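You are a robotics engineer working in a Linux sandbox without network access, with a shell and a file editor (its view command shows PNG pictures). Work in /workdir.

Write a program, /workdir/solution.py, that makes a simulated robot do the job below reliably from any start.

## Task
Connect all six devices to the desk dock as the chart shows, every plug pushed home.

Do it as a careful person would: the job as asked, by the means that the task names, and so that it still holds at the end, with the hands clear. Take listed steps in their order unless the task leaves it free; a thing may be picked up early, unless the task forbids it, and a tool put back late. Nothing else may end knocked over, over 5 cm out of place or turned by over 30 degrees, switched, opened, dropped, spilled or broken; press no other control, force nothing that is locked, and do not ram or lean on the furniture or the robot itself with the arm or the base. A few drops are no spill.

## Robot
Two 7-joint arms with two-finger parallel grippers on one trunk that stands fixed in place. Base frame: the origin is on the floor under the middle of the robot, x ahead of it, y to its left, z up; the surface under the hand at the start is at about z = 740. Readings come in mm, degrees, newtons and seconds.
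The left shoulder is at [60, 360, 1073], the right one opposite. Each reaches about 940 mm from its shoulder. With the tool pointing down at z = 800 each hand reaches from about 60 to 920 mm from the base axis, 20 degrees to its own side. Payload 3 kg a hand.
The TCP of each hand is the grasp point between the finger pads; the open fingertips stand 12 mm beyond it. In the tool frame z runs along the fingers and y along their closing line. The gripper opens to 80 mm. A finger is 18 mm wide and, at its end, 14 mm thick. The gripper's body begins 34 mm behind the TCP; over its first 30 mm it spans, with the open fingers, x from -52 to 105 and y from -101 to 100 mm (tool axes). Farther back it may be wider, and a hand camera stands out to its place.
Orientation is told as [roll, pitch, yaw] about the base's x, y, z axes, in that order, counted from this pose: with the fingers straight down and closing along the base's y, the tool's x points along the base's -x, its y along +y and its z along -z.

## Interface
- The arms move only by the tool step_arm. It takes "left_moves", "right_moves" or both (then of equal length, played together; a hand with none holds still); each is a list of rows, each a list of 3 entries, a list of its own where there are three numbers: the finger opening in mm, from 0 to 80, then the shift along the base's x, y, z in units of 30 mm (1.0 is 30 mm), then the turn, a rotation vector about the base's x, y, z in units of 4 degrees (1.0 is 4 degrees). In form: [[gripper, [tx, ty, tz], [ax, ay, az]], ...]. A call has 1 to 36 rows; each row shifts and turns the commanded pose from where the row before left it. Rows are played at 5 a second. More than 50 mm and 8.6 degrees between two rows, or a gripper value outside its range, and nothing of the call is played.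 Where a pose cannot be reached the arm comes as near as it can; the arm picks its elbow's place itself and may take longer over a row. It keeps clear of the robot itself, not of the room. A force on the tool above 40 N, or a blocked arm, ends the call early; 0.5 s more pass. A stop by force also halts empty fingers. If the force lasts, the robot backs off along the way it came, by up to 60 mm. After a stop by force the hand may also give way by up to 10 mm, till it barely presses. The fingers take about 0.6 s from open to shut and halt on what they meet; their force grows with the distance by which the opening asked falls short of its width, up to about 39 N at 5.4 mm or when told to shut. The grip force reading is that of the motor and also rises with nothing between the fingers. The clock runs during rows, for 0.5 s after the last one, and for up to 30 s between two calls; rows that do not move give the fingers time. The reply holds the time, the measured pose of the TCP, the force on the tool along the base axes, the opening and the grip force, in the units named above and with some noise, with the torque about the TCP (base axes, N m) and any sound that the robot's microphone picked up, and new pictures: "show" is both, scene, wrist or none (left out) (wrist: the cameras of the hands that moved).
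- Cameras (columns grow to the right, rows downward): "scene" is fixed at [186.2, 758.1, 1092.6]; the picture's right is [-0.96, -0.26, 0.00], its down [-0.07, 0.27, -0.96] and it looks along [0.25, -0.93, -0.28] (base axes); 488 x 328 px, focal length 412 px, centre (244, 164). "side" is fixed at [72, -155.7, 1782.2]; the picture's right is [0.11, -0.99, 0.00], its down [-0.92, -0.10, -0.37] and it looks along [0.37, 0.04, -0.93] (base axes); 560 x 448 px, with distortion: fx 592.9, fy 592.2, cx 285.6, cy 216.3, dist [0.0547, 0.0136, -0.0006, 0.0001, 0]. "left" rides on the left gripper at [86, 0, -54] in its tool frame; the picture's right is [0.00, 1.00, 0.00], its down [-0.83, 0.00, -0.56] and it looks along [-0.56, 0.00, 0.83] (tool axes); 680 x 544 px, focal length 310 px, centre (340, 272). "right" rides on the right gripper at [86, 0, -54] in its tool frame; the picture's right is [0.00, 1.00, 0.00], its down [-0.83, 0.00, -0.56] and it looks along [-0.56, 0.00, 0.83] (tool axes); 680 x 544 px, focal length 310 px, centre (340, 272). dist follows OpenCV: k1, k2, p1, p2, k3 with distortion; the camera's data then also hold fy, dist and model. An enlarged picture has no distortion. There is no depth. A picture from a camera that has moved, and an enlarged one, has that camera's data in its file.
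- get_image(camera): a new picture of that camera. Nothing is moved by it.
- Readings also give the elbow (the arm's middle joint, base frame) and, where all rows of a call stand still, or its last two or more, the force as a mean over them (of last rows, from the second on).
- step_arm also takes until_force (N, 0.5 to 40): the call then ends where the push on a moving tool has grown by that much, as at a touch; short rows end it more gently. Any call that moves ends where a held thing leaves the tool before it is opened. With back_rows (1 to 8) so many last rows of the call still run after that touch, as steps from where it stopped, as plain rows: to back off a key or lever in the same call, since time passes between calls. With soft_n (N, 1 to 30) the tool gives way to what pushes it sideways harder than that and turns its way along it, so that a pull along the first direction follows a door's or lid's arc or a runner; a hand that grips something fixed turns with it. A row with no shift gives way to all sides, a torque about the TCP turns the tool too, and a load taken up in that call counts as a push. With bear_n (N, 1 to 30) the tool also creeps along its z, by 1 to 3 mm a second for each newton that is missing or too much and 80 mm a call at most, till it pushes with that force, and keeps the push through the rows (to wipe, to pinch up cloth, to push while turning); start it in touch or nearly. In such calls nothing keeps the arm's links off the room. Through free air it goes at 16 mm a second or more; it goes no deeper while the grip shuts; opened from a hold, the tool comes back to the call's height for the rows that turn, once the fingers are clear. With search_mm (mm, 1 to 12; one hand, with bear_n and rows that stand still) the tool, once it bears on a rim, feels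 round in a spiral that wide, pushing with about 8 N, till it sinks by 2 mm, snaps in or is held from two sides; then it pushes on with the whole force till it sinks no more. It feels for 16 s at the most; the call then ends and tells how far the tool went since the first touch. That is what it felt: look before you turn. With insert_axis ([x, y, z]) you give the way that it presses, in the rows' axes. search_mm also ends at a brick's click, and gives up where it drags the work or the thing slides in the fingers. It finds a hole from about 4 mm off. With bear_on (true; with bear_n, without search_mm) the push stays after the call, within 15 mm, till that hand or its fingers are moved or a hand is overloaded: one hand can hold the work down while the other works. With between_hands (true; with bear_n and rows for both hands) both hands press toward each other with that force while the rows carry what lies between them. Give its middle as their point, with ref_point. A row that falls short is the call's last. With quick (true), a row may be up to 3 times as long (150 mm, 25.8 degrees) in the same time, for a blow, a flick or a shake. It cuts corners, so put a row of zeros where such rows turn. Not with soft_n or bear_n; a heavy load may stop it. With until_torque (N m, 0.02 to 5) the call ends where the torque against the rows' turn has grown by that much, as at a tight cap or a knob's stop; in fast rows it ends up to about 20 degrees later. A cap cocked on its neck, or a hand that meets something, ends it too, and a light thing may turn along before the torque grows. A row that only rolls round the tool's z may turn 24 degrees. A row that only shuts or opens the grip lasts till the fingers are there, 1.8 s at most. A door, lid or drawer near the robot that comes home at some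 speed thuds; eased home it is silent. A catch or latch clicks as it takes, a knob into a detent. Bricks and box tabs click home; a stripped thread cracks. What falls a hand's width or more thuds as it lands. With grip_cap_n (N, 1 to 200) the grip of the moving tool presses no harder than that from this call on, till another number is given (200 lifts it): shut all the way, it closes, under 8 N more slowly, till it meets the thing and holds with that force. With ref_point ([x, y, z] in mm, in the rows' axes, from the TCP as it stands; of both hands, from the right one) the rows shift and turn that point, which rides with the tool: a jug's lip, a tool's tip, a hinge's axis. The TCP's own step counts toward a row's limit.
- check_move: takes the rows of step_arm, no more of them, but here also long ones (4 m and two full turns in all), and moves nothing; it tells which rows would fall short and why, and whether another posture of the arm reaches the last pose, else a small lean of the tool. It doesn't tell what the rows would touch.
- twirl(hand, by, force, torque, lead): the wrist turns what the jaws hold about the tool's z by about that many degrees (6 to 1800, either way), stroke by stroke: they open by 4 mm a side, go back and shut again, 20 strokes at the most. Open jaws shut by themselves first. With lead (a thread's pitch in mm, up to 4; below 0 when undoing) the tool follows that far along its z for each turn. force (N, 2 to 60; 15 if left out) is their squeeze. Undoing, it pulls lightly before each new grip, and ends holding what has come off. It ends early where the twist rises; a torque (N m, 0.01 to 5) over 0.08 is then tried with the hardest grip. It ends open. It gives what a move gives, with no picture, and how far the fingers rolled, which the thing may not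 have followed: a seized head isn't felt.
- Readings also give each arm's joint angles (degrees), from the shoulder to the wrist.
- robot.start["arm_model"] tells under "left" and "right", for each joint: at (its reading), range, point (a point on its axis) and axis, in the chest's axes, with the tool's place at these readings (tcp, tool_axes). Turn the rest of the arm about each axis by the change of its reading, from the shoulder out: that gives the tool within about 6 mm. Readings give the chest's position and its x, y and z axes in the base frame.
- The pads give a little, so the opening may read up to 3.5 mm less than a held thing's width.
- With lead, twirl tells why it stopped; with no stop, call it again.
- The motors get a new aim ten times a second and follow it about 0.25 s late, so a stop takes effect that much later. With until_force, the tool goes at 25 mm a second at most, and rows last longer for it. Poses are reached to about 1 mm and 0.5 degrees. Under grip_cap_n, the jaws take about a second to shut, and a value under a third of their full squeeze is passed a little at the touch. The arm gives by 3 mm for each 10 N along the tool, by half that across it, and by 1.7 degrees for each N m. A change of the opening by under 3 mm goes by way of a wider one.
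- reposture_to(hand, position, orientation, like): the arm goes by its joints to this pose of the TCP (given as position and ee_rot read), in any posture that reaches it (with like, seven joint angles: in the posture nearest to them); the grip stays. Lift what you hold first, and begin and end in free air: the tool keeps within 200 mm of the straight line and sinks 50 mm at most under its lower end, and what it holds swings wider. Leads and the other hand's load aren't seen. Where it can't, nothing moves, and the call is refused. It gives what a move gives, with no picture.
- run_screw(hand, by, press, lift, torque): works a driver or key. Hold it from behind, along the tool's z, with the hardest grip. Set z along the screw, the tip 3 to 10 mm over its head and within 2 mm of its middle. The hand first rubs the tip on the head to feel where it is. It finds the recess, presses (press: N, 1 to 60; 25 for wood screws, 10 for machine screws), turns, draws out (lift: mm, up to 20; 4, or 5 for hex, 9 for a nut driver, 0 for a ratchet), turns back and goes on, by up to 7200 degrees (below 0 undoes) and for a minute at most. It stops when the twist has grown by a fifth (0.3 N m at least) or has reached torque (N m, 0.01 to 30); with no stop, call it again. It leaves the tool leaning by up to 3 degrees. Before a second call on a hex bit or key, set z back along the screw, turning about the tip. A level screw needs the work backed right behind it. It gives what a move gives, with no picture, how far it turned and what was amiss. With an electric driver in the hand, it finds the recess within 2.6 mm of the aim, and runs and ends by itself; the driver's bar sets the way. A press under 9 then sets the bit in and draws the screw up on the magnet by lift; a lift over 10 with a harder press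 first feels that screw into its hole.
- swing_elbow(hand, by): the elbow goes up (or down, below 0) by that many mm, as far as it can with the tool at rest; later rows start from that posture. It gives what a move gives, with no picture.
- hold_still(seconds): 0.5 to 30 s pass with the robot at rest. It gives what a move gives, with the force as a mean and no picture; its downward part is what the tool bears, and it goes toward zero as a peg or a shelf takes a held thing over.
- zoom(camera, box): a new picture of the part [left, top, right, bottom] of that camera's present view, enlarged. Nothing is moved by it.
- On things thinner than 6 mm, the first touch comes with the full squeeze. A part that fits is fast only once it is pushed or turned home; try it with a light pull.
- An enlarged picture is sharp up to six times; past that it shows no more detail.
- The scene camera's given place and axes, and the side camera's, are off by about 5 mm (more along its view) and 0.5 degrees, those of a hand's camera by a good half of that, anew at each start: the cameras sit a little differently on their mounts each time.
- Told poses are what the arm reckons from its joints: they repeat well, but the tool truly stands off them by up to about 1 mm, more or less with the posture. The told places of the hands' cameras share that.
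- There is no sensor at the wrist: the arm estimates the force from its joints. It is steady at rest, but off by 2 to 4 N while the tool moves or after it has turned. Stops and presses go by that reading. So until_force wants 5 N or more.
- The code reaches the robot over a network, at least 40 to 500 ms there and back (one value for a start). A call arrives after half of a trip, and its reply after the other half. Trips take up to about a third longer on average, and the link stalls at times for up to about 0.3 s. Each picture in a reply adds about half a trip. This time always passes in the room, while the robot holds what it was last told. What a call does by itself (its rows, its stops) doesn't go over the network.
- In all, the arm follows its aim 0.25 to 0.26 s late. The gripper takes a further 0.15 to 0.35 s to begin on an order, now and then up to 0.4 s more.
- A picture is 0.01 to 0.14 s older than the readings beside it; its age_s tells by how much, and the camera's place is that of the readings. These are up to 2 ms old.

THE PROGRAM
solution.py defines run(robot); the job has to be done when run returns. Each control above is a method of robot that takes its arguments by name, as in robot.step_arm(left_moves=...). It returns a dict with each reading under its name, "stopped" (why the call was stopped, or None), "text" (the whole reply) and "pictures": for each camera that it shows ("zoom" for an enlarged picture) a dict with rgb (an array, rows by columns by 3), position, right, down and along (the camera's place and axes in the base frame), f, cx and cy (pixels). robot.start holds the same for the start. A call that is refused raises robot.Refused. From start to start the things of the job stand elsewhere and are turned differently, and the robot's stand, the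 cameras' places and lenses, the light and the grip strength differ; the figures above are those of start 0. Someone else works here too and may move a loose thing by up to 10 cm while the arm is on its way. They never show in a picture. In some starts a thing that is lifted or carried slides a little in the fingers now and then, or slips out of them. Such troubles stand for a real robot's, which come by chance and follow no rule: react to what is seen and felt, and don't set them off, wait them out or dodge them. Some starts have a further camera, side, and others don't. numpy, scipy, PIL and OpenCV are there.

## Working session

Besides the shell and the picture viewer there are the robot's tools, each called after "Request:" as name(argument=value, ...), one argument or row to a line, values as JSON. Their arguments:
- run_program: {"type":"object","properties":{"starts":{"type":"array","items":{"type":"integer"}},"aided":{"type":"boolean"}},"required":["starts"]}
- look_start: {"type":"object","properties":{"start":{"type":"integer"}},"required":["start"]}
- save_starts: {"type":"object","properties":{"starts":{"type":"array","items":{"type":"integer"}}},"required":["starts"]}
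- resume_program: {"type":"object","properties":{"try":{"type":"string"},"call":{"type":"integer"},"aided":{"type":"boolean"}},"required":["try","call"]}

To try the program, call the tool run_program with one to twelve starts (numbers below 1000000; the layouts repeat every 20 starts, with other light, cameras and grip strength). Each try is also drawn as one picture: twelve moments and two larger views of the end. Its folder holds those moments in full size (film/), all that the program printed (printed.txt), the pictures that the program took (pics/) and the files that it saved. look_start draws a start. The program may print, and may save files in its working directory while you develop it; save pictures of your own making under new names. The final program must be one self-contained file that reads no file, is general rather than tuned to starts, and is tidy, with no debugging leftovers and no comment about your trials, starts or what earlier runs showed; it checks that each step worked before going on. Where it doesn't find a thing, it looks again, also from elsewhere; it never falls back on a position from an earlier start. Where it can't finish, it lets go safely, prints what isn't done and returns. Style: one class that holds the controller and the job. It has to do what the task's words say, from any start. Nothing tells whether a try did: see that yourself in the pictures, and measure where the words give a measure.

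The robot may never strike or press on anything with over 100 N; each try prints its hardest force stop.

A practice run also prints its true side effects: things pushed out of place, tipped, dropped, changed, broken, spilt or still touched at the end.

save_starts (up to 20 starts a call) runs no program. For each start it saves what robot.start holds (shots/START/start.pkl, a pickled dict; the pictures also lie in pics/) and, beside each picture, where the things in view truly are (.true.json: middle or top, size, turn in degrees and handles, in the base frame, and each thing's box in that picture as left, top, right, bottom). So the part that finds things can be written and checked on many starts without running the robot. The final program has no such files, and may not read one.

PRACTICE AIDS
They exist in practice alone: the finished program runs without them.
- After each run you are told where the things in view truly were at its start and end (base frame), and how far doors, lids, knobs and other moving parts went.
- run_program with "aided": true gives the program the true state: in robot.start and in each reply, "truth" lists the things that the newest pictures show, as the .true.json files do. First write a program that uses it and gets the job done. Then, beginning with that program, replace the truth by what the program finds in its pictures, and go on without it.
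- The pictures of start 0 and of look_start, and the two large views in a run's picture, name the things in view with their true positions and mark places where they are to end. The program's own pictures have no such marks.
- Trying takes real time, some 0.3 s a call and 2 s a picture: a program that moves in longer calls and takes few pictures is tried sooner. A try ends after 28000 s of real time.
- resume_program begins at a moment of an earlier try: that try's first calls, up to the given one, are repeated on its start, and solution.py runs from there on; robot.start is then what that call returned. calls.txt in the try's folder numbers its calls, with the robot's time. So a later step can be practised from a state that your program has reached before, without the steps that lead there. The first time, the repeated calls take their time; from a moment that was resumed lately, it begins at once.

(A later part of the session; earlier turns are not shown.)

```bash
cd /workdir; cat -n dev/p2.py | sed -n 300,590p; cat dev/dbg.py; cat dev/dv.py; cat dev/sv.py; cat dev/sc.py; cat dev/tones.py
```

```text
   300	                    down = grasp
   301	                    self.move(hand, (np.r_[self.pose(hand)[0][:2], route[0][0][2] + 15], self.pose(hand)[1]),
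   302	                              moved(route[0], 15 * UP), moved(grasp, 35 * UP), pace=12.)
   303	                if self.width(hand) > 30:
   304	                    self.move(hand, moved(down, -2 * UP), pace=2., until_force=7)
   305	        self.let_go(hand, 80, 50)
   306	
   307	    # ------------------------------------------------------------------ picking plugs up and laying them down
   308	
   309	    def plan_grip(self, plug, port):
   310	        """The best grip with which the hand fits at the plug and at the port; with no port, the boot may serve."""
   311	        cloud, best = self.obstacles(plug), None
   312	        hanging = [(-BODY - BOOT - d, 0, PORT_HEIGHT - d / 4) for d in range(0, 60, 3)]
   313	        cables = np.vstack([self.cables] + [placed(hanging, other.pose)[0] for other in self.plugged()])
   314	        cables = cables[np.linalg.norm(cables - spot(plug.pose, -BODY, 0, 0), axis=1) < 55]
   315	        q = local(cables, plug.pose)
   316	        cables = cables[(np.abs(q[:, 1]) > 6) | (q[:, 0] > -BODY) | (q[:, 2] > 6)]
   317	        for lean, back in itertools.product((6, 14, 22, 28, 32, 36), (12, 16, 20, 24, 26, 28) + (() if port else (42, 44))):
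   318	            tips = 12 * np.cos(np.radians(lean)) + 9 * np.sin(np.radians(lean))
   319	            width = plug.lead.width if back <= BODY else BOOT_WIDTH
   320	            if back > BODY and lean > 14:
   321	                continue
   322	            grip = Thing(lean=lean, ahead=-back, above=tips + 1.6 - plug.lead.height / 2, width=width)
   323	            cost = abs(lean - 12) / 4 + abs(back - 15 - lean / 5) / 2
   324	            if port:
   325	                room = self.clearance([holding(grip, self.port_pose(port), PORT_HEIGHT)], width + 2, cloud)[0]
   326	                cost += 20 / min(room, 6) if room > 1.5 else np.inf
   327	            grasp = holding(grip, plug.pose, plug.axis)
   328	            for gap in (7, 4.5, 2.5) if best is None or cost < best[0] else ():
   329	                room = self.clearance([grasp, moved(grasp, 15 * UP)], width + 2 * gap, cloud).min()
   330	                crossed = min(self.clearance([grasp], opening, cables)[0] for opening in (0, width + 2 * gap)) < 0
   331	                total = cost + 8 / gap + (12 / min(room, 6) if room > 1 else np.inf) + 6 * crossed
   332	                if total < (best[0] if best else np.inf):
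   333	                    best = total, Thing(**vars(grip), opening=width + 2 * gap, crossed=crossed)
   334	        return best and best[1]
   335	
   336	    def plug_for(self, port):
   337	        """Of a lead's loose plugs, the one at the port's end of it."""
   338	        outward = -port.side if port.device is self.dock else port.side
   339	        return max(self.loose(port.colour), key=lambda plug: plug.pose[1] * outward)
   340	
   341	    def sight_plug(self, hand, plug, port):
   342	        """Looks at a plug from close by until it lies where the camera was aimed; gives it as seen."""
   343	        for _ in range(4):
   344	            grip = self.plan_grip(plug, port)
   345	            self.opening[hand], lean = 44., grip.lean if grip else 10
   346	            place = spot(plug.pose, -BODY / 2, 0, 0)
   347	            self.travel(hand, self.vantage(place, np.clip(plug.pose[2], -45, 45), lean, 100, 125 - 1.5 * lean))
   348	            self.scan([self.look(hand)], np.array([place[0] - 90, min(place[0] + 130, self.rail), place[1] - 140, place[1] + 140]))
   349	            seen = list(self.plugs)
   350	            self.search_plugs(hand, plug.colour)
   351	            if not self.loose(plug.colour):
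   352	                break
   353	            old = plug.pose
   354	            plug = self.plug_for(port) if port else min(self.loose(plug.colour), key=lambda p: np.abs(p.pose - old)[:2].sum())
   355	            self.note('sighted', plug.colour, old, '->', plug.pose, round(plug.quality, 2))  #D
   356	            if any(plug is other for other in seen) and np.linalg.norm(plug.pose[:2] - old[:2]) < 35:
   357	                return plug
   358	        raise RuntimeError(f'the {plug.colour} plug is not to be seen')
   359	
   360	    def grasp(self, hand, plug, grip):
   361	        """Closes the fingers on a plug, and notes in the grip how it sits in them."""
   362	        grasp = holding(grip, plug.pose, plug.axis)
   363	        self.note('pick', plug.colour, grip)  #D
   364	        self.opening[hand] = grip.opening
   365	        self.travel(hand, moved(grasp, 22 * UP), plug)
   366	        self.reach(hand, moved(grasp, 14 * UP), within=.8)
   367	        if not self.move(hand, grasp, pace=3., until_force=9):
   368	            self.shift(hand, .7 * UP)
   369	        for second in (False, True):
   370	            if second:
   371	                # A cable may lie beside the plug: close above it.
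   372	                self.set_fingers(hand, grip.opening)
   373	                self.move(hand, moved(grasp, 4.2 * UP))
   374	            ahead, _, above = local(self.pose(hand)[0], plug.pose) - plug.axis * UP
   375	            if above > grip.above + 6:
   376	                break
   377	            self.set_fingers(hand, 0)
   378	            self.note('gripped', round(self.width(hand) - grip.width, 1), 'ahead', round(ahead, 1), 'high', round(above - grip.above, 1), self.state[hand + '_wrist_force'])  #D
   379	            if abs(self.width(hand) - grip.width + .8) < (1.5 if grip.width > BOOT_WIDTH else 3):
   380	                grip.ahead, grip.above = ahead, above
   381	                self.plugs = [other for other in self.plugs if other is not plug]
   382	                self.load[hand] = self.as_load(plug, holding(grip, plug.pose, plug.axis))
   383	                self.load[hand].grip = grip
   384	                return
   385	        self.let_go(hand, grip.opening, 35)
   386	        raise RuntimeError(f'the fingers did not close on the {plug.colour} plug alone')
   387	
   388	    def pick(self, hand, plug, grip):
   389	        self.grasp(hand, plug, grip)
   390	        self.shift(hand, (PORT_HEIGHT + 18 - plug.axis) * UP, pace=12.)
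   391	        self.check_hold(hand)
   392	
   393	    def check_hold(self, hand):
   394	        load = self.load[hand]
   395	        if self.width(hand) < load.grip.width - 4:
   396	            self.load[hand] = None
   397	            raise RuntimeError(f'the {load.thing.colour} plug slipped out of the fingers')
   398	
   399	    def lay_down(self, hand, limit):
   400	        """Lays the held plug on a free spot nearby, with its front short of that x."""
   401	        self.check_hold(hand)
   402	        load = self.load[hand]
   403	        plug, grip = load.thing, load.grip
   404	        x, y = self.pose(hand)[0][:2]
   405	        cloud, best = self.obstacles(), None
   406	        usual = Thing(lean=grip.lean, ahead=-20, above=grip.above)
   407	        for dx, dy in itertools.product(range(0, -101, -20), range(-72, 73, 12)):
   408	            pose = np.array([max(min(x - grip.ahead, limit) + dx, 370), y + dy, 0.])
   409	            room = min(self.clearance([holding(grip, pose, plug.axis)], grip.width + 10, cloud, load)[0],
   410	                       self.clearance([holding(usual, pose, plug.axis)], plug.lead.width + 10, cloud)[0])
   411	            cables = np.abs(local(self.cables, pose)[:, :2] + [BODY / 2, 0]) < [BODY / 2 + 8, plug.lead.width / 2 + 18]
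   412	            cost = np.hypot(dx, dy) - 25 * min(room, 6) + min(cables.all(1).sum(), 60)
   413	            if best is None or cost < best[0]:
   414	                best = cost, pose
   415	        plug = self.new_plug(plug.colour, best[1])
   416	        down = holding(grip, plug.pose, plug.axis)
   417	        self.note('lay down', plug.colour, best)  #D
   418	        self.travel(hand, moved(down, 35 * UP))
   419	        self.reach(hand, moved(down, 14 * UP))
   420	        self.move(hand, down, pace=2.5, until_force=7)
   421	        self.let_go(hand, grip.width + 10, 35)
   422	        self.plugs.append(plug)
   423	
   424	    def clear_away(self, hand, plug, limit):
   425	        """Moves a plug that lies in the way, or where it can't be gripped well, to a free spot."""
   426	        plug = self.sight_plug(hand, plug, None)
   427	        grip = self.plan_grip(plug, None)
   428	        if not grip:
   429	            raise RuntimeError(f'the {plug.colour} plug is out of reach of the fingers')
   430	        self.pick(hand, plug, grip)
   431	        self.lay_down(hand, limit)
   432	
   433	    # ------------------------------------------------------------------ plugging in
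   434	
   435	    def connect(self, port):
   436	        if not port.device.seated:
   437	            self.seat(port.device)
   438	        if not port.device.seated:
   439	            raise RuntimeError(f'no room to push the {port.device.name} against the rail')
   440	        hand = self.take_over(port.side)
   441	        self.search_plugs(hand, port.colour)
   442	        if not self.loose(port.colour):
   443	            raise RuntimeError(f'no loose {port.colour} plug is to be seen')
   444	        plug = self.sight_plug(hand, self.plug_for(port), port)
   445	        if not self.plan_grip(plug, port):
   446	            self.clear_away(hand, plug, self.rail - 150)
   447	            plug = self.sight_plug(hand, self.plug_for(port), port)
   448	        grip = self.plan_grip(plug, port)
   449	        if not grip:
   450	            raise RuntimeError(f'no room for the fingers at the {port.colour} plug')
   451	        self.pick(hand, plug, grip)
   452	        self.line_up(hand, port)
   453	        if not self.push_home(hand, port):
   454	            self.inspect(port)
   455	
   456	    def line_up(self, hand, port):
   457	        """Sights the port over the held plug, and brings the tip before it."""
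   458	        grip, tip, device = self.load[hand].grip, LEADS[port.colour].tip, port.device
   459	
   460	        def aim(gap, rise=0.):
   461	            return holding(grip, self.port_pose(port), PORT_HEIGHT + rise, tip + gap)
   462	        self.travel(hand, aim(30, 18))
   463	        self.reach(hand, aim(30, -7))
   464	        self.check_hold(hand)
   465	        (side, up), quality = self.find_port(self.look(hand, spot(self.port_pose(port), 0, 0, PORT_HEIGHT), 4), port, 8)
   466	        self.note('port', port.colour, device.name, round(side, 1), round(up, 1), round(quality, 2))  #D
   467	        if quality < .55 or abs(up - 1) > 2.5:
   468	            device.seated = False
   469	            raise RuntimeError(f'the {port.colour} port of the {device.name} is not where it was')
   470	        device.pose[1] += side
   471	        self.reach(hand, aim(15), aim(5), pace=10., within=.7)
   472	        self.check_hold(hand)
   473	
   474	    def push_home(self, hand, port):
   475	        """Pushes the held plug in and lets go of it; tells whether it was heard to click."""
   476	        lead, device = LEADS[port.colour], port.device
   477	        home, way = holding(self.load[hand].grip, self.port_pose(port), PORT_HEIGHT), heading(device.pose[2])
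   478	        self.move(hand, moved(home, 6 * way), pace=2.5, until_force=24)
   479	        for last in (False, True):
   480	            clicked = any(line.startswith('heard') and 'snap' in line for line in self.state['text'].splitlines())
   481	            short = (home[0] - self.pose(hand)[0]) @ way
   482	            self.note('INSERT', port.colour, device.name, 'snap', clicked, 'short', (home[0] - self.pose(hand)[0]).round(1), self.state[hand + '_wrist_force'], bool(self.state['stopped']), self.state.get('heard'))  #D
   483	            if clicked or last:
   484	                break
   485	            if short > lead.tip - 3:
   486	                self.shift(hand, 0, bear_n=22, search_mm=5, insert_axis=way.tolist())
   487	            else:
   488	                self.shift(hand, (max(short, 0) + self.rail - device.depth - device.pose[0] + 14) * way, pace=2., until_force=28)
   489	        if not clicked and short > lead.tip - 3:
   490	            self.shift(hand, -25 * way, pace=8.)
   491	            raise RuntimeError(f'the {port.colour} plug does not enter the port of the {device.name}')
   492	        port.filled, device.seated = True, device.seated and short > -8
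   493	        self.let_go(hand, lead.width + 5, 35)
   494	        return clicked
   495	
   496	    def inspect(self, port):
   497	        """Looks whether a plug sits home; one that stands out is pushed in, one that is gone is noted."""
   498	        for again in (False, True):
   499	            if again:
   500	                self.locate(port.device)
   501	            hand, home = self.take_over(port.side), self.port_pose(port)
   502	            self.opening[hand] = 44.
   503	            self.travel(hand, self.vantage(spot(home, -BODY / 2, 0, 0), 0, 14, 110, 135))
   504	            plug = self.new_plug(port.colour, home, PORT_HEIGHT)
   505	            self.fit_plug([self.look(hand)], plug, self.standing(), (3.5, 2.5, 1.5, 1))
   506	            ahead, side, _ = local(spot(plug.pose, 0, 0, 0), home)
   507	            seen = plug.quality > .35 and abs(side) < 4
   508	            self.note('inspect', port.colour, port.device.name, round(ahead, 1), round(side, 1), round(plug.pose[2] - home[2]), round(plug.quality, 2))  #D
   509	            if seen and abs(ahead) < 3:
   510	                return True
   511	        port.filled = False
   512	        plug.pose[2] = home[2]
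   513	        grip = self.plan_grip(plug, port) if seen and ahead > -plug.lead.tip else None
   514	        if grip:
   515	            self.grasp(hand, plug, grip)
   516	            self.push_home(hand, port)
   517	        return False
   518	
   519	    # ------------------------------------------------------------------ the job
   520	
   521	    def attempt(self, step, *things):
   522	        """Runs a step and gives its result; if it fails, says why and frees the hands."""
   523	        try:
   524	            return step(*things)
   525	        except (RuntimeError, self.robot.Refused) as trouble:
   526	            print(f'{self.state["time"]:.0f} s: {trouble}')
   527	            self.note('TROUBLE', trouble)  #D
   528	        for hand in HANDS:
   529	            try:
   530	                if self.load[hand]:
   531	                    self.lay_down(hand, self.rail - 150)
   532	            except (RuntimeError, self.robot.Refused):
   533	                if self.load[hand]:
   534	                    self.shift(hand, (DESK + 17 - self.pose(hand)[0][2]) * UP, pace=4., until_force=7)
   535	                    self.let_go(hand, self.width(hand) + 10, 40)
   536	
   537	    def drawback(self, port):
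   538	        """What speaks against doing this port next: above all, plugs on which its lead would come to lie."""
   539	        hand = 'left' if port.side > 0 else 'right'
   540	        cost = 150 * (port.device is not self.dock) + 60 * port.tries + 5 * (not self.tucked(hand)) - abs(port.offset) / 40
   541	        if self.loose(port.colour) and port.device.pose is not None:
   542	            plug, pose = self.plug_for(port), self.port_pose(port)
   543	            bends = [spot(pose, -20, 0, 0), spot(pose, -90, 0, 0), spot(plug.pose, -60, 0, 0)]
   544	            lead = np.vstack([np.linspace(a, b, 12) for a, b in zip(bends, bends[1:])])
   545	            cost += (pose[0] - plug.pose[0]) / 50
   546	            cost += sum(max(32 - np.linalg.norm(lead - spot(other.pose, -BODY / 2, 0, 0), axis=1).min(), 0)
   547	                        for other in self.plugs if other is not plug)
   548	        return cost
   549	
   550	    def seat_all(self):
   551	        """Seats the dock, then side by side the devices, the foremost first."""
   552	        others = sorted(self.standing(self.dock), key=lambda d: d.pose[0] if d.pose[0] < self.rail else 0)
   553	        left = [device for device in others if device.pose[1] > self.middle]
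   554	        right = [device for device in others if device.pose[1] <= self.middle]
   555	        for device in [self.dock] + 2 * left + 2 * right:
   556	            if not device.seated:
   557	                self.attempt(self.seat, device)
   558	
   559	    def work(self):
   560	        for _ in range(2):
   561	            if self.rail is None:
   562	                self.attempt(self.survey)
   563	        for _ in range(4 if self.rail else 0):
   564	            if not all(port.filled for port in self.ports):
   565	                self.seat_all()
   566	            while ports := [port for port in self.ports if not port.filled and port.tries < 5]:
   567	                port = min(ports, key=self.drawback)
   568	                self.note('NEXT', port.colour, port.device.name, *[f'{p.colour[:3]}{self.drawback(p):.0f}' for p in ports])  #D
   569	                port.tries += 1
   570	                self.attempt(self.connect, port)
   571	            first = 1 if self.tucked('left') else -1
   572	            filled = sorted((p for p in self.ports if p.filled), key=lambda p: (-first * p.side, -first * self.port_pose(p)[1]))
   573	            if all([self.attempt(self.inspect, port) for port in filled]):
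   574	                break
   575	        for hand in HANDS:
   576	            self.attempt(self.park, hand)
   577	        for port in self.ports:
   578	            if not port.filled:
   579	                print(f'Not done: the {port.colour} plug in the {port.device.name}.')
   580	
   581	
   582	def run(robot):
   583	    DockJob(robot).work()


# ---- development wrapper
import pickle, time, traceback
np.set_printoptions(suppress=True, precision=1, linewidth=250)
class Tap:
    def __init__(s, robot, log):
        s.r, s.log, s.start, s.Refused, s.n, s.truth = robot, log, robot.start, robot.Refused, 0, None
    def __getattr__(s, name):
        def call(**kw):
            r = getattr(s.r, name)(**kw); s.n += 1
            s.truth = r.get('truth')
            if 'time' in r and 'left_position' in r:
                hs = [h for h in HANDS if h + '_moves' in kw or kw.get('hand') == h] or ['left']
                ex = [l[:150] for l in r['text'].split('\n') if not any(l.startswith(k) for k in ("time", "left_", "right_", "chest", "left joints", "right joints", "stops so", "head pan"))]
                for h in hs:
                    s.log.write(f"    #{s.n} t{r['time']} {h[0]} n{len(kw.get(h + '_moves', []))} p{r[h + '_position']} r{r[h + '_ee_rot']} F{r[h + '_wrist_force']} w{r[h + '_gripper_width']} el{[round(e) for e in r[h + '_elbow']]} q{[round(e) for e in r[h + '_joint angles']]} {r['stopped'] or ''} {ex or ''}\n")
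            return r
        return call
class Dev(DockJob):
    def __init__(s, robot):
        s.log = open('log.txt', 'w', buffering=1); s.nv = 0
        super().__init__(Tap(robot, s.log))
    def note(s, *a):
        s.log.write(' '.join(str(x) for x in a) + '\n')
    def snapshot(s):
        return pickle.loads(pickle.dumps(dict(dev={k: (d.pose, d.seated) for k, d in s.devices.items()}, plugs=[(p.colour, p.pose, getattr(p, 'quality', 0)) for p in s.plugs], filled=[p.filled for p in s.ports], rail=s.rail, middle=s.middle, mount=s.mount, grey=s.grey, cables=s.cables.astype(np.float32)[:4000])))
    def develop(s, view):
        d = dict(vars(view)); d['rgb'] = cv2.imencode('.jpg', view.rgb[:, :, ::-1], [cv2.IMWRITE_JPEG_QUALITY, 97, cv2.IMWRITE_JPEG_SAMPLING_FACTOR, cv2.IMWRITE_JPEG_SAMPLING_FACTOR_444])[1]
        view = super().develop(view)
        pickle.dump(dict(view=d, job=s.snapshot(), truth=s.robot.truth), open(f'v{s.nv:03d}.pkl', 'wb'))
        s.note(f'VIEW {s.nv} #{s.robot.n} cpu {time.process_time():.0f}'); s.nv += 1
        return view
def run(robot):
    job = Dev(robot)
    try:
        job.work()
    except Exception:
        print(traceback.format_exc()[-1200:])
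    print('t', job.state['time'], 'views', job.nv, 'calls', job.robot.n)
    job.note('END', job.snapshot()['dev'])
import pickle,sys,time,functools,os,glob
sys.path.insert(0,'/workdir')
from mont import mont
exec(open('/workdir/dev/p1.py').read()+open('/workdir/dev/p2.py').read())
np.set_printoptions(suppress=True,precision=2,linewidth=200)
DockJob.note=lambda s,*a: print(*a) if getattr(s,'loud',0) else None
def raw(run,n):
    d=pickle.load(open(f'/workdir/runs/{run}/x_{n}.pkl','rb'))
    u,_,vt=np.linalg.svd(np.array([d['right'],d['down'],d['along']],float))
    return Thing(rgb=d['rgb'],eye=np.array(d['position'],float),axes=u@vt,f=d['f'],centre=np.array([d['cx'],d['cy']]),pose=(d['tcp'],d['R']),opening=d['w'],truth=d['truth'],hand=d['cam'],load=None)
def gam(im,g=0.7): return np.ascontiguousarray((255*(np.clip(im,0,255)/255.)**g).astype(np.uint8))
def newjob(): return DockJob(Thing(start={}))
def rdir(run): return sorted(glob.glob(f'/workdir/runs/{run}*' if '_' not in str(run) else '/workdir/runs/'+run.replace('_','_start')))[0]
def load(run,n,after=False):
    """view n of a run and the job as it was then (after: as at the next view)"""
    R=rdir(run); d=pickle.load(open(f'{R}/v{n:03d}.pkl','rb')); J=newjob(); s=d['job']
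    if after and os.path.exists(f'{R}/v{n+1:03d}.pkl'): s=pickle.load(open(f'{R}/v{n+1:03d}.pkl','rb'))['job']
    for k,(p,se) in s['dev'].items(): J.devices[k].pose,J.devices[k].seated=p,se
    for c,p,q in s['plugs']: J.plugs.append(J.new_plug(c,p)); J.plugs[-1].quality=q
    for p,f in zip(J.ports,s['filled']): p.filled=f
    J.rail,J.middle,J.mount,J.grey,J.cables=s['rail'],s['middle'],s['mount'],s['grey'],s['cables']
    v=Thing(**d['view']); v.rgb=cv2.imdecode(v.rgb,1)[:,:,::-1].copy(); v.truth=d['truth']
    return J,J.develop(v)
def draw(v,things,im=None,sc=1):
    if im is None: im=cv2.resize(gam(v.rgb[:,:,::-1]),None,fx=sc,fy=sc,interpolation=cv2.INTER_CUBIC)
    for t in things:
        if t.pose is None: continue
        for b in (t.boxes if hasattr(t,'name') else t.boxes[:2]):
            p,n=outline(b,local(v.eye,t.pose),2)
            for e in p.reshape(-1,2,3):
                if ((placed(e,t.pose)[0]-v.eye)@v.axes[2]).min()<10: continue
                u=(project(v,placed(e,t.pose))[0]+.5)*sc-.5
                if np.abs(u).max()<3000: cv2.line(im,tuple((u[0]*16).astype(int)),tuple((u[1]*16).astype(int)),(255,0,255),1,cv2.LINE_AA,4)
    return im
# sv.py cols scale run:n[,n..] ... ; overlay of the model as it was after the view (p: plain)
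from dv import *
cols,sc=int(sys.argv[1]),float(sys.argv[2]); ims=[];L=[]
for a in sys.argv[3:]:
    run,ns=a.split(':')
    for n in ns.split(','):
        plain=n.endswith('p'); before=n.endswith('b'); n=int(n.rstrip('pb')); J,v=load(run,n,not before)
        th=[] if plain else J.standing()+J.plugs+J.plugged()
        if v.load and not plain and hasattr(v.load,'grip'):
            g=v.load.grip; R=v.pose[1]; yaw=np.degrees(np.arctan2(-R[0,1],R[1,1])); p=v.pose[0]-heading(yaw)*g.ahead
            th=[J.new_plug(v.load.thing.colour,(p[0],p[1],yaw),p[2]-g.above-DESK)]
        ims.append(draw(v,th)[::-1,::-1].copy()); L.append(f'{run}:{n}')
mont(ims,cols,'/workdir/v/a.png',sc,L)
# sc.py cols size run:n:colour:dev|L ... ; crop about a port (or, L: nearest loose plug), rgb beside share
from dv import *
cols,size=int(sys.argv[1]),int(sys.argv[2]); ims=[];L=[]
for a in sys.argv[3:]:
    run,n,c,w=a.split(':'); J,v=load(run,int(n))
    if w=='L': pl=min(J.loose(c),key=lambda p:np.linalg.norm(p.pose[:2]-v.pose[0][:2])); J.scan([v],np.r_[pl.pose[0]-100,pl.pose[0]+100,pl.pose[1]-140,pl.pose[1]+140]); pl=min(J.loose(c),key=lambda p:np.linalg.norm(p.pose[:2]-v.pose[0][:2]))
    else:
        port=[p for p in J.ports if p.colour==c and (p.device is J.dock)==(w=='d')][0]; pl=J.new_plug(c,J.port_pose(port),PORT_HEIGHT)
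    u=project(v,spot(pl.pose,-14,0,pl.axis)).astype(int); k=3
    sh=cv2.cvtColor((J.share(v,c)*255).astype(np.uint8),cv2.COLOR_GRAY2BGR)
    for im in (draw(v,[pl],None,k),draw(v,[pl],cv2.resize(sh,None,fx=k,fy=k),k)):
        im=cv2.copyMakeBorder(im,size,size,size,size,0); x,y=u*k+size
        ims.append(im[y-size//2:y+size//2,x-size//2:x+size//2][::-1,::-1].copy()); L.append(a[4:])
mont(ims,cols,'/workdir/v/a.png',1,L)
from dv import *
import re,collections
T=collections.defaultdict(list)
for run in sys.argv[1:]:
    last=None
    for l in open(rdir(run)+'/log.txt'):
        if l.startswith('VIEW'): last=int(l.split()[1])
        if l.startswith('TROUBLE') and 'plug' in l: break
        m=re.match(r'sighted (\w+) .* -> \[(.*)\]',l); k=re.match(r'inspect (\w+) (\w+)',l)
        if m or k:
            J,v=load(run,last)
            if m: c=m[1]; pl=J.new_plug(c,[float(x) for x in m[2].split()])
            else:
                c=k[1]; port=[p for p in J.ports if p.colour==c and (p.device is J.dock)==(k[2]=='dock')][0]; pl=J.new_plug(c,J.port_pose(port),PORT_HEIGHT)
            h=pl.lead.height/2
            for nm,pts in (('top',[(-x,y,pl.axis+h) for x in (6,12,18,22) for y in (-2,2)]),('rear',[(-28,y*(pl.lead.width/2-2),pl.axis+z) for y in (-1,1) for z in (-1,2)])):
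                T[c,'port' if k else 'desk',nm].append(np.median(sample(v.tones,project(v,placed(pts,pl.pose)))[0],0))
for k in sorted(T): a=np.array(T[k]); print(k,len(a),np.median(a,0),'min',a.min(0),'max',a.max(0))
```

```bash
cd /workdir; ls runs | tail -8; for r in runs/017*; do echo == $r; python - "$r" <<'E'
import re,sys
L=open(sys.argv[1]+'/log.txt').read().split('\n')
prev={}
for i,l in enumerate(L):
    m=re.match(r'\s+#(\d+) t([\d.]+) (\w) n(\d+) p\[(.*?)\] r\[(.*?)\].* el\[(.*?)\] q\[(.*?)\]',l)
    if not m: continue
    q=[int(x) for x in m[8].split(',')]; h=m[3]; s=1 if h=='l' else -1
    key=(q[4]>15, q[4]<-15)
    if prev.get(h)!=key:
        print(i, l[:220])
    prev[h]=key
E
done
```

```text
s32
s33
s34
s35
s36
s37
s38
s39
== runs/017_start40
0     #1 t2.0 l n6 p[440.0, 229.6, 990.2] r[0.0, 19.8, -0.2] F[-1.8, -1.0, -2.2] w80.0 el[97, 349, 1397] q[16, -8, 0, 138, 6, 69, 13]  
1     #1 t2.0 r n6 p[439.8, -300.7, 990.0] r[0.0, 19.9, 0.1] F[-0.6, -0.8, 0.7] w80.0 el[84, -353, 1399] q[4, -10, 4, 140, 3, 70, 6]  
21     #11 t45.0 l n0 p[429.4, 260.3, 1020.2] r[-0.1, 0.1, -0.1] F[-1.6, -1.4, -0.5] w80.0 el[-29, 170, 1323] q[-46, -46, 57, 150, 42, 67, -18]  
102     #54 t134.9 l n0 p[380.1, 410.0, 1149.9] r[-0.1, 0.1, -0.1] F[-1.4, -0.2, -2.2] w80.0 el[-98, 360, 1359] q[-3, -43, -5, 146, -3, 78, -6]  
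103     #55 t138.0 r n0 p[429.5, -259.6, 1020.0] r[0.0, 0.1, 0.1] F[0.4, -0.3, 0.3] w80.0 el[-29, -170, 1323] q[-46, -46, 57, 150, 42, 67, -18]  
139     #73 t177.9 r n4 p[480.6, -402.2, 1000.4] r[-0.1, -0.2, -0.2] F[0.2, -0.4, 0.8] w79.6 el[45, -492, 1371] q[-128, 29, 123, 146, -30, 54, 17]  
140     #74 t182.0 r n0 p[429.9, -259.7, 1020.0] r[0.0, -0.1, 0.1] F[0.6, 0.1, 0.1] w79.6 el[-30, -170, 1323] q[-45, -46, 57, 150, 42, 66, -18]  
147     #77 t187.9 r n4 p[518.7, -501.2, 784.8] r[0.2, -13.8, 0.2] F[-0.1, -0.2, 1.3] w31.7 el[216, -513, 1316] q[-53, 28, 24, 140, -63, 4, 29]  
152     #80 t194.8 r n6 p[480.1, -500.2, 999.3] r[-0.3, -0.1, -0.1] F[-1.1, -0.1, -0.3] w31.7 el[113, -255, 1378] q[-79, -25, 60, 143, 27, 53, -38]  
267     #140 t312.9 r n0 p[379.8, -410.2, 1150.2] r[-0.3, -0.2, 0.2] F[0.3, 0.7, -0.6] w25.1 el[-99, -359, 1358] q[-3, -44, -5, 146, -4, 78, -6]  
268     #141 t315.9 l n0 p[430.0, 259.8, 1020.3] r[0.0, 0.0, 0.1] F[-2.7, 3.6, -1.1] w80.0 el[-29, 169, 1322] q[-46, -47, 58, 150, 42, 67, -18]  
407     #216 t466.8 l n0 p[379.8, 410.4, 1149.9] r[0.1, 0.1, 0.1] F[-0.8, 2.2, -1.2] w21.2 el[-98, 360, 1359] q[-3, -44, -5, 146, -4, 78, -5]  
408     #217 t469.8 r n0 p[430.3, -260.1, 1019.5] r[0.0, 0.1, 0.2] F[0.7, -0.5, 0.1] w25.1 el[-29, -170, 1323] q[-46, -46, 58, 150, 42, 67, -18]  
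521     #280 t587.5 r n0 p[380.1, -410.3, 1150.0] r[0.0, -0.1, 0.0] F[0.9, -0.1, 1.9] w43.7 el[-98, -360, 1359] q[-3, -44, -5, 146, -4, 78, -5]  
522     #281 t590.4 l n0 p[430.4, 260.5, 1019.9] r[0.1, 0.1, 0.2] F[-0.5, 1.9, -1.4] w21.2 el[-29, 169, 1323] q[-46, -46, 58, 150, 42, 67, -18]  
529     #285 t600.3 l n0 p[380.3, 410.3, 1150.2] r[0.2, -0.2, -0.2] F[0.8, 0.5, -0.8] w80.0 el[-99, 359, 1358] q[-3, -44, -5, 146, -3, 77, -6]  
530     #286 t603.2 r n0 p[430.0, -260.1, 1020.1] r[0.1, 0.0, 0.2] F[0.0, 1.0, 1.2] w43.7 el[-29, -170, 1323] q[-46, -46, 57, 150, 42, 67, -18]  
541     #292 t614.3 r n0 p[380.2, -410.5, 1149.9] r[0.0, 0.1, -0.1] F[0.8, -0.4, 0.6] w43.7 el[-98, -360, 1359] q[-3, -43, -5, 146, -3, 78, -5]  
542     #293 t617.2 l n0 p[430.2, 260.2, 1020.4] r[0.3, 0.1, -0.2] F[0.5, 2.2, 0.3] w80.0 el[-29, 169, 1323] q[-46, -46, 58, 150, 42, 67, -18]  
566     #305 t636.4 l n0 p[379.8, 410.2, 1149.8] r[-0.1, -0.3, 0.0] F[1.3, -0.1, -0.3] w43.9 el[-99, 360, 1358] q[-3, -44, -5, 146, -3, 77, -6]  
567     #306 t639.3 r n0 p[430.3, -259.8, 1019.3] r[-0.2, -0.1, 0.0] F[1.2, -0.7, 1.7] w43.7 el[-30, -169, 1323] q[-46, -46, 58, 150, 42, 66, -18]  
688     #352 t738.2 r n0 p[380.1, -409.7, 1150.7] r[-0.1, -0.1, 0.2] F[1.7, -0.2, 1.3] w43.7 el[-99, -359, 1359] q[-3, -44, -5, 146, -3, 78, -6]  
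689     #353 t741.0 l n0 p[430.2, 259.6, 1019.8] r[-0.1, 0.0, -0.1] F[0.0, 1.0, -2.0] w43.9 el[-29, 169, 1322] q[-46, -47, 58, 150, 42, 67, -18]  
712     #365 t760.5 l n0 p[379.9, 409.7, 1150.1] r[-0.1, -0.2, 0.2] F[-0.5, 1.0, -1.0] w43.9 el[-99, 359, 1358] q[-3, -44, -5, 146, -3, 78, -5]  
== runs/017_start41
0     #1 t1.6 l n5 p[439.7, 229.6, 990.1] r[0.2, 19.7, 0.3] F[-1.4, -0.4, 1.3] w79.9 el[95, 346, 1397] q[12, -8, 5, 138, 6, 69, 13]  
1     #1 t1.6 r n5 p[439.6, -300.5, 990.3] r[0.0, 19.9, 0.0] F[2.9, -1.2, -0.3] w79.9 el[84, -355, 1399] q[6, -10, 2, 140, 3, 70, 6]  
21     #11 t37.0 l n0 p[430.5, 260.0, 1020.1] r[-0.2, -0.1, -0.1] F[0.0, -1.5, 1.3] w79.9 el[-29, 170, 1323] q[-46, -46, 57, 150, 42, 66, -18]  
80     #41 t85.8 l n0 p[380.0, 410.1, 1149.9] r[0.0, -0.1, -0.1] F[0.2, 0.0, -2.1] w79.7 el[-99, 359, 1359] q[-3, -44, -5, 146, -3, 78, -6]  
81     #42 t88.4 r n0 p[429.9, -260.4, 1019.9] r[0.1, 0.0, 0.0] F[1.7, -1.3, 0.7] w79.9 el[-29, -169, 1323] q[-46, -46, 57, 150, 42, 67, -18]  
88     #45 t93.3 r n4 p[498.3, -454.4, 785.2] r[0.0, -14.3, -0.4] F[-0.9, -0.8, 1.1] w31.7 el[230, -475, 1327] q[-39, 24, 13, 144, -76, -1, 49]  
93     #48 t100.5 r n6 p[479.3, -454.8, 999.4] r[0.2, 0.1, 0.1] F[1.4, 0.3, -1.4] w31.7 el[92, -243, 1376] q[-70, -26, 57, 145, 28, 54, -34]  
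215     #112 t202.8 r n0 p[380.1, -409.8, 1149.8] r[-0.1, -0.2, 0.1] F[3.3, 0.9, -0.1] w25.0 el[-99, -360, 1358] q[-3, -44, -5, 146, -4, 77, -5]  
216     #113 t205.4 l n0 p[430.0, 260.3, 1020.1] r[0.1, 0.1, 0.1] F[-0.2, 0.9, -1.6] w79.7 el[-29, 169, 1323] q[-46, -46, 58, 150, 42, 67, -18]  
359     #189 t331.0 l n0 p[380.4, 410.2, 1150.2] r[0.1, 0.0, -0.1] F[1.6, 0.3, -0.4] w21.1 el[-98, 359, 1359] q[-3, -44, -5, 146, -3, 78, -6]  
360     #190 t333.5 r n0 p[430.0, -260.0, 1019.9] r[-0.1, 0.1, 0.1] F[3.5, -1.1, 2.1] w25.0 el[-29, -168, 1322] q[-46, -47, 58, 150, 42, 67, -18]  
464     #248 t421.6 r n0 p[380.4, -410.0, 1150.6] r[0.0, -0.1, -0.2] F[1.4, -2.3, -0.8] w43.4 el[-98, -359, 1359] q[-3, -44, -5, 146, -3, 78, -5]  
465     #249 t424.2 l n0 p[430.3, 260.3, 1020.3] r[0.2, -0.1, -0.2] F[1.8, 1.1, -1.8] w21.1 el[-30, 170, 1323] q[-46, -46, 57, 150, 42, 66, -18]  
472     #253 t432.3 l n0 p[380.2, 410.2, 1150.3] r[0.1, -0.2, 0.2] F[1.4, 1.1, 0.1] w79.9 el[-98, 359, 1359] q[-3, -44, -5, 146, -3, 78, -5]  
473     #254 t434.9 r n0 p[430.3, -260.0, 1020.2] r[-0.2, -0.1, 0.2] F[1.4, -1.3, -2.1] w43.4 el[-30, -169, 1322] q[-46, -47, 58, 150, 42, 66, -18]  
484     #260 t444.0 r n0 p[379.4, -409.6, 1150.5] r[-0.3, 0.0, 0.1] F[2.1, -2.9, -0.3] w43.4 el[-99, -359, 1358] q[-3, -44, -5, 146, -4, 78, -5]  
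485     #261 t446.6 l n0 p[430.0, 259.9, 1019.6] r[0.1, 0.1, -0.1] F[0.9, 2.1, -0.2] w79.9 el[-29, 170, 1323] q[-46, -46, 57, 150, 42, 66, -18]  
509     #273 t461.2 l n0 p[380.3, 409.8, 1150.5] r[0.1, -0.2, -0.3] F[0.8, 0.8, -1.1] w43.9 el[-98, 359, 1359] q[-3, -44, -5, 146, -3, 78, -6]  
510     #274 t463.7 r n0 p[430.0, -259.8, 1019.8] r[-0.1, 0.2, 0.1] F[2.3, -2.0, -0.9] w43.4 el[-29, -168, 1322] q[-46, -47, 58, 150, 42, 67, -18]  
592     #309 t545.0 r n8 p[501.9, -353.6, 831.0] r[0.1, -32.2, -15.1] F[2.8, -0.3, -0.2] w43.4 el[233, -295, 1342] q[-151, -20, 160, 161, 15, -30, 13]  
596     #311 t548.9 r n8 p[438.5, -259.8, 975.7] r[0.0, 10.0, 0.1] F[3.4, -1.7, -1.3] w79.4 el[37, -219, 1367] q[-50, -30, 63, 146, 31, 63, -10]  
601     #313 t555.5 r n8 p[493.9, -352.0, 831.0] r[0.2, -32.0, -17.2] F[3.3, -0.4, -0.3] w43.4 el[224, -269, 1341] q[-137, -22, 146, 163, 8, -29, 24]  
605     #315 t559.2 r n8 p[438.6, -259.8, 975.6] r[0.0, 10.0, 0.4] F[1.8, -1.9, -0.6] w79.4 el[39, -231, 1372] q[-47, -27, 61, 146, 28, 62, -9]  
610     #317 t565.5 r n8 p[496.8, -352.1, 832.0] r[0.2, -31.9, -15.6] F[2.0, -1.2, -0.1] w43.4 el[223, -264, 1339] q[-133, -23, 140, 162, 0, -29, 28]  
614     #319 t569.1 r n8 p[438.7, -259.8, 974.9] r[0.1, 9.9, 0.2] F[2.5, -1.8, -2.9] w79.4 el[40, -239, 1376] q[-46, -26, 59, 146, 27, 62, -8]  
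619     #321 t575.1 r n8 p[499.4, -352.6, 831.7] r[0.1, -32.1, -14.1] F[1.1, -0.7, 0.7] w43.4 el[226, -266, 1338] q[-134, -23, 140, 162, -3, -30, 29]  
630     #325 t583.2 r n10 p[475.4, -351.7, 1001.0] r[-0.8, -20.4, -6.4] F[1.9, -1.6, -2.3] w25.4 el[1, -265, 1380] q[-31, -30, 38, 161, 30, 26, -12]  
669     #347 t614.7 r n0 p[379.6, -410.2, 1150.5] r[0.0, 0.0, 0.0] F[0.3, -0.1, -0.2] w43.7 el[-98, -360, 1359] q[-3, -44, -5, 146, -4, 78, -6]  
670     #348 t617.3 l n0 p[430.1, 260.3, 1020.1] r[0.2, -0.1, 0.1] F[0.7, 0.4, -0.6] w43.9 el[-30, 170, 1323] q[-45, -46, 57, 150, 42, 66, -18]  
677     #352 t625.4 l n0 p[379.8, 410.0, 1150.0] r[0.1, -0.3, 0.2] F[0.9, 0.2, -1.3] w79.9 el[-99, 359, 1358] q[-3, -44, -5, 146, -3, 77, -5]  
678     #353 t627.9 r n0 p[430.3, -259.9, 1019.7] r[0.0, 0.1, 0.0] F[-1.0, -1.4, 0.4] w43.7 el[-29, -169, 1322] q[-46, -46, 58, 150, 42, 67, -18]  
689     #359 t636.9 r n0 p[380.3, -410.0, 1149.6] r[-0.1, 0.1, 0.1] F[-1.9, -0.7, -0.7] w43.7 el[-98, -359, 1359] q[-3, -43, -5, 146, -3, 78, -6]  
690     #360 t639.5 l n0 p[429.6, 260.2, 1020.3] r[0.0, 0.0, -0.3] F[0.4, 1.4, -0.2] w79.9 el[-30, 170, 1323] q[-45, -46, 57, 150, 42, 66, -18]  
713     #372 t653.9 l n0 p[380.0, 410.4, 1149.7] r[0.0, 0.1, -0.2] F[1.8, 1.8, 0.1] w43.9 el[-97, 359, 1359] q[-3, -43, -5, 146, -3, 78, -6]  
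== runs/017_start43
0     #1 t1.6 l n5 p[440.6, 229.7, 990.5] r[0.0, 20.0, -0.2] F[1.3, -0.3, -1.9] w80.2 el[98, 349, 1397] q[16, -8, 0, 138, 6, 69, 13]  
1     #1 t1.6 r n5 p[439.6, -299.9, 990.0] r[0.0, 20.0, 0.2] F[-0.9, -0.8, -0.7] w80.2 el[84, -353, 1399] q[4, -10, 3, 140, 3, 70, 6]  
21     #11 t37.0 l n0 p[430.2, 260.5, 1020.1] r[-0.1, -0.2, -0.2] F[0.9, -0.6, 0.5] w80.2 el[-30, 170, 1323] q[-45, -46, 57, 150, 42, 66, -18]  
72     #37 t78.7 l n0 p[380.4, 410.1, 1150.0] r[-0.1, -0.1, 0.0] F[3.3, -0.3, -0.7] w80.2 el[-98, 360, 1359] q[-3, -44, -5, 146, -3, 78, -6]  
73     #38 t81.2 r n0 p[430.0, -259.9, 1019.9] r[0.1, 0.1, -0.3] F[0.2, -0.8, -0.5] w80.2 el[-29, -169, 1323] q[-46, -46, 58, 150, 42, 67, -18]  
214     #110 t191.4 r n0 p[379.5, -410.0, 1150.4] r[0.1, 0.0, 0.1] F[1.0, -2.9, -0.2] w25.1 el[-98, -359, 1359] q[-3, -44, -5, 146, -3, 78, -6]  
215     #111 t193.9 l n0 p[430.2, 260.3, 1019.8] r[0.3, 0.0, 0.0] F[0.5, 0.9, 0.4] w80.2 el[-29, 170, 1323] q[-46, -46, 58, 150, 42, 66, -18]  
360     #188 t314.0 l n0 p[379.8, 410.4, 1150.1] r[-0.2, -0.2, -0.1] F[1.8, -1.1, -1.3] w21.3 el[-99, 360, 1358] q[-3, -44, -5, 146, -3, 78, -6]  
361     #189 t316.6 r n0 p[429.8, -259.8, 1019.9] r[0.1, 0.0, 0.1] F[0.2, -2.1, -0.3] w25.1 el[-29, -169, 1322] q[-46, -47, 58, 150, 42, 67, -18]  
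468     #250 t403.6 r n0 p[380.2, -410.3, 1149.8] r[0.1, -0.1, -0.1] F[1.1, -0.5, -0.5] w44.1 el[-98, -359, 1359] q[-3, -44, -5, 146, -3, 78, -6]  
469     #251 t406.1 l n0 p[429.8, 259.8, 1019.7] r[0.0, 0.1, 0.0] F[2.8, -0.4, -2.4] w21.3 el[-29, 169, 1322] q[-46, -47, 58, 150, 42, 67, -18]  
476     #255 t414.5 l n0 p[380.1, 410.3, 1150.0] r[0.1, 0.0, 0.0] F[1.8, 0.4, -2.5] w79.4 el[-98, 360, 1359] q[-3, -44, -5, 146, -4, 78, -5]  
477     #256 t417.0 r n0 p[430.0, -260.1, 1019.5] r[0.0, 0.1, -0.1] F[-0.4, 1.6, -2.4] w44.1 el[-29, -169, 1323] q[-46, -46, 58, 150, 42, 67, -18]  
488     #262 t425.6 r n0 p[379.9, -409.7, 1150.0] r[0.0, -0.1, 0.1] F[1.3, 0.0, 0.6] w44.1 el[-99, -359, 1359] q[-3, -44, -5, 146, -3, 78, -6]  
489     #263 t428.1 l n0 p[430.2, 260.0, 1020.4] r[0.0, 0.1, 0.0] F[0.5, 0.8, -1.7] w79.4 el[-29, 169, 1323] q[-46, -46, 58, 150, 42, 67, -18]  
513     #275 t442.5 l n0 p[379.5, 410.0, 1149.8] r[0.1, 0.0, 0.2] F[2.0, -0.7, -2.3] w43.3 el[-98, 359, 1359] q[-3, -44, -5, 146, -3, 78, -5]  
514     #276 t445.0 r n0 p[430.1, -260.0, 1019.7] r[-0.1, 0.0, -0.1] F[-1.2, 0.1, 0.6] w44.1 el[-29, -169, 1322] q[-46, -46, 58, 150, 42, 66, -18]  
733     #381 t615.0 r n0 p[380.3, -409.5, 1149.9] r[-0.1, -0.1, -0.2] F[-1.2, 1.5, -0.5] w43.7 el[-98, -359, 1359] q[-3, -44, -5, 146, -3, 78, -5]  
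734     #382 t617.5 l n0 p[430.0, 260.1, 1019.8] r[0.0, -0.1, -0.2] F[0.9, 1.3, -1.6] w43.3 el[-29, 170, 1323] q[-46, -46, 57, 150, 42, 66, -18]  
765     #398 t635.1 l n0 p[379.7, 409.8, 1149.9] r[0.3, 0.0, -0.1] F[3.9, 0.2, -3.7] w43.3 el[-99, 360, 1359] q[-3, -44, -5, 146, -4, 78, -5]  
766     #399 t637.6 r n0 p[429.8, -260.0, 1019.6] r[-0.2, 0.1, 0.2] F[0.7, 0.7, -0.3] w43.7 el[-29, -169, 1322] q[-46, -47, 58, 150, 42, 67, -18]  
784     #408 t652.9 r n0 p[379.7, -410.1, 1149.8] r[0.0, -0.1, -0.2] F[2.2, -1.4, -2.1] w80.2 el[-99, -359, 1358] q[-3, -44, -5, 146, -3, 78, -5]  
785     #409 t655.4 l n0 p[430.4, 260.2, 1019.7] r[0.0, -0.1, -0.1] F[1.7, 1.2, -1.3] w43.3 el[-29, 169, 1323] q[-46, -46, 58, 150, 42, 66, -18]  
830     #423 t690.5 l n0 p[380.1, 409.8, 1150.2] r[0.1, 0.0, -0.1] F[2.3, 1.5, -3.0] w16.3 el[-98, 359, 1359] q[-3, -44, -5, 146, -3, 78, -6]  
831     #424 t693.0 r n0 p[430.2, -260.0, 1020.0] r[-0.1, 0.1, 0.2] F[0.2, -0.9, 0.1] w80.2 el[-29, -169, 1323] q[-46, -46, 58, 150, 42, 67, -18]  
868     #436 t720.8 r n0 p[379.4, -409.7, 1150.4] r[-0.2, -0.1, 0.0] F[1.5, -0.2, -2.2] w80.2 el[-99, -360, 1358] q[-3, -44, -5, 146, -4, 78, -5]  
869     #437 t723.3 l n0 p[430.3, 260.2, 1020.4] r[0.3, -0.1, 0.0] F[2.3, 1.2, -1.2] w16.3 el[-30, 169, 1323] q[-46, -46, 58, 150, 42, 66, -18]  
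877     #441 t736.1 l n0 p[380.1, 409.6, 1150.1] r[0.1, -0.3, 0.0] F[2.6, 0.8, -1.9] w44.5 el[-99, 359, 1358] q[-3, -44, -5, 146, -3, 77, -5]  
878     #442 t738.6 r n0 p[430.0, -260.4, 1020.0] r[0.1, -0.1, -0.1] F[3.4, -1.8, -0.9] w80.2 el[-29, -169, 1323] q[-46, -47, 57, 150, 42, 67, -18]  
937     #464 t779.0 r n0 p[380.7, -410.0, 1150.5] r[0.0, -0.2, -0.2] F[1.1, -0.5, -3.6] w44.1 el[-99, -360, 1359] q[-3, -44, -5, 146, -3, 77, -5]  
938     #465 t781.5 l n0 p[429.9, 260.0, 1019.9] r[0.1, -0.2, -0.2] F[2.9, 1.5, -2.1] w44.5 el[-30, 169, 1322] q[-45, -47, 57, 150, 42, 66, -18]  
957     #475 t794.6 l n0 p[379.5, 410.1, 1149.5] r[-0.2, 0.1, 0.0] F[3.3, 0.2, -2.9] w44.5 el[-98, 359, 1359] q[-3, -44, -5, 146, -3, 78, -6]  
== runs/017_start45
0     #1 t1.8 l n6 p[440.0, 229.4, 990.7] r[0.1, 20.0, 0.2] F[1.0, 0.2, 2.7] w80.1 el[96, 344, 1397] q[10, -8, 7, 138, 7, 70, 13]  
1     #1 t1.8 r n6 p[440.4, -299.6, 990.1] r[0.1, 20.0, -0.2] F[0.0, 0.5, 2.7] w80.1 el[85, -352, 1399] q[3, -10, 4, 140, 4, 70, 6]  
21     #11 t39.5 l n0 p[429.6, 260.4, 1020.5] r[0.0, 0.0, 0.1] F[-0.1, -1.9, 1.4] w80.1 el[-29, 169, 1323] q[-46, -46, 57, 150, 42, 67, -18]  
74     #38 t83.0 l n0 p[380.1, 410.0, 1149.6] r[0.1, -0.3, -0.2] F[0.9, -0.4, 2.8] w79.8 el[-99, 359, 1358] q[-3, -44, -5, 146, -3, 77, -6]  
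75     #39 t85.5 r n0 p[430.2, -260.1, 1019.8] r[0.0, -0.1, 0.1] F[0.3, 2.7, -0.3] w80.1 el[-29, -169, 1323] q[-46, -46, 58, 150, 42, 66, -18]  
249     #129 t253.0 r n0 p[379.7, -409.9, 1150.2] r[-0.1, 0.0, 0.1] F[1.4, -0.3, 1.3] w16.8 el[-98, -361, 1359] q[-2, -44, -5, 146, -4, 78, -5]  
250     #130 t255.7 l n0 p[429.4, 260.1, 1020.6] r[0.0, 0.1, -0.1] F[-1.0, -1.5, 5.1] w79.8 el[-30, 169, 1323] q[-46, -46, 57, 150, 42, 67, -18]  
337     #177 t331.6 l n0 p[380.1, 409.8, 1150.3] r[0.1, -0.2, 0.1] F[1.1, -2.9, 1.3] w21.3 el[-99, 359, 1358] q[-3, -44, -5, 146, -3, 78, -5]  
338     #178 t334.2 r n0 p[430.0, -260.2, 1020.4] r[0.1, 0.1, 0.1] F[0.1, 0.1, 1.5] w16.8 el[-29, -170, 1323] q[-46, -46, 57, 150, 42, 67, -18]  
479     #257 t471.5 r n0 p[380.0, -410.3, 1150.4] r[-0.1, 0.0, -0.1] F[1.9, -0.2, 1.5] w25.2 el[-98, -361, 1359] q[-2, -44, -5, 146, -4, 78, -5]  
480     #258 t474.1 l n0 p[430.0, 260.1, 1019.7] r[0.1, -0.1, -0.1] F[1.6, 0.2, 0.7] w21.3 el[-30, 169, 1322] q[-46, -47, 58, 150, 42, 67, -18]  
559     #303 t541.2 l n0 p[380.0, 410.1, 1149.7] r[-0.1, 0.0, 0.0] F[-0.6, -1.8, 2.5] w44.1 el[-98, 359, 1359] q[-3, -44, -5, 146, -3, 78, -6]  
560     #304 t543.8 r n0 p[430.2, -260.5, 1020.5] r[0.0, -0.1, 0.2] F[1.8, -1.0, -0.3] w25.2 el[-30, -169, 1323] q[-46, -47, 57, 150, 42, 66, -18]  
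623     #337 t586.1 r n0 p[379.8, -410.1, 1150.4] r[-0.3, -0.1, 0.0] F[-0.5, -1.3, 0.3] w80.1 el[-99, -360, 1358] q[-2, -44, -5, 146, -4, 78, -5]  
624     #338 t588.7 l n0 p[430.4, 260.4, 1019.7] r[-0.1, -0.1, -0.2] F[0.5, -2.9, -0.6] w44.1 el[-29, 170, 1323] q[-46, -46, 57, 150, 42, 66, -18]  
694     #366 t635.6 l n0 p[379.8, 410.6, 1149.5] r[0.0, 0.2, 0.0] F[-0.7, -2.7, -0.3] w44.1 el[-98, 360, 1359] q[-3, -43, -5, 146, -3, 78, -6]  
695     #367 t638.2 r n0 p[429.9, -260.3, 1020.1] r[0.2, -0.1, 0.1] F[1.6, 1.3, 0.6] w80.1 el[-29, -170, 1323] q[-45, -46, 57, 150, 42, 66, -18]  
848     #442 t750.2 r n0 p[380.0, -410.0, 1150.3] r[0.0, 0.1, 0.0] F[0.0, -1.9, -1.5] w44.4 el[-98, -360, 1359] q[-2, -43, -5, 146, -4, 78, -5]  
849     #443 t752.8 l n0 p[430.3, 260.6, 1019.9] r[0.1, 0.0, 0.1] F[-0.4, -2.7, 0.1] w44.1 el[-29, 169, 1323] q[-46, -46, 58, 150, 42, 66, -18]  
868     #453 t766.3 l n0 p[379.9, 410.2, 1150.1] r[0.1, -0.1, 0.0] F[0.3, -2.1, -0.9] w44.1 el[-98, 359, 1359] q[-3, -44, -5, 146, -3, 78, -6]  
```

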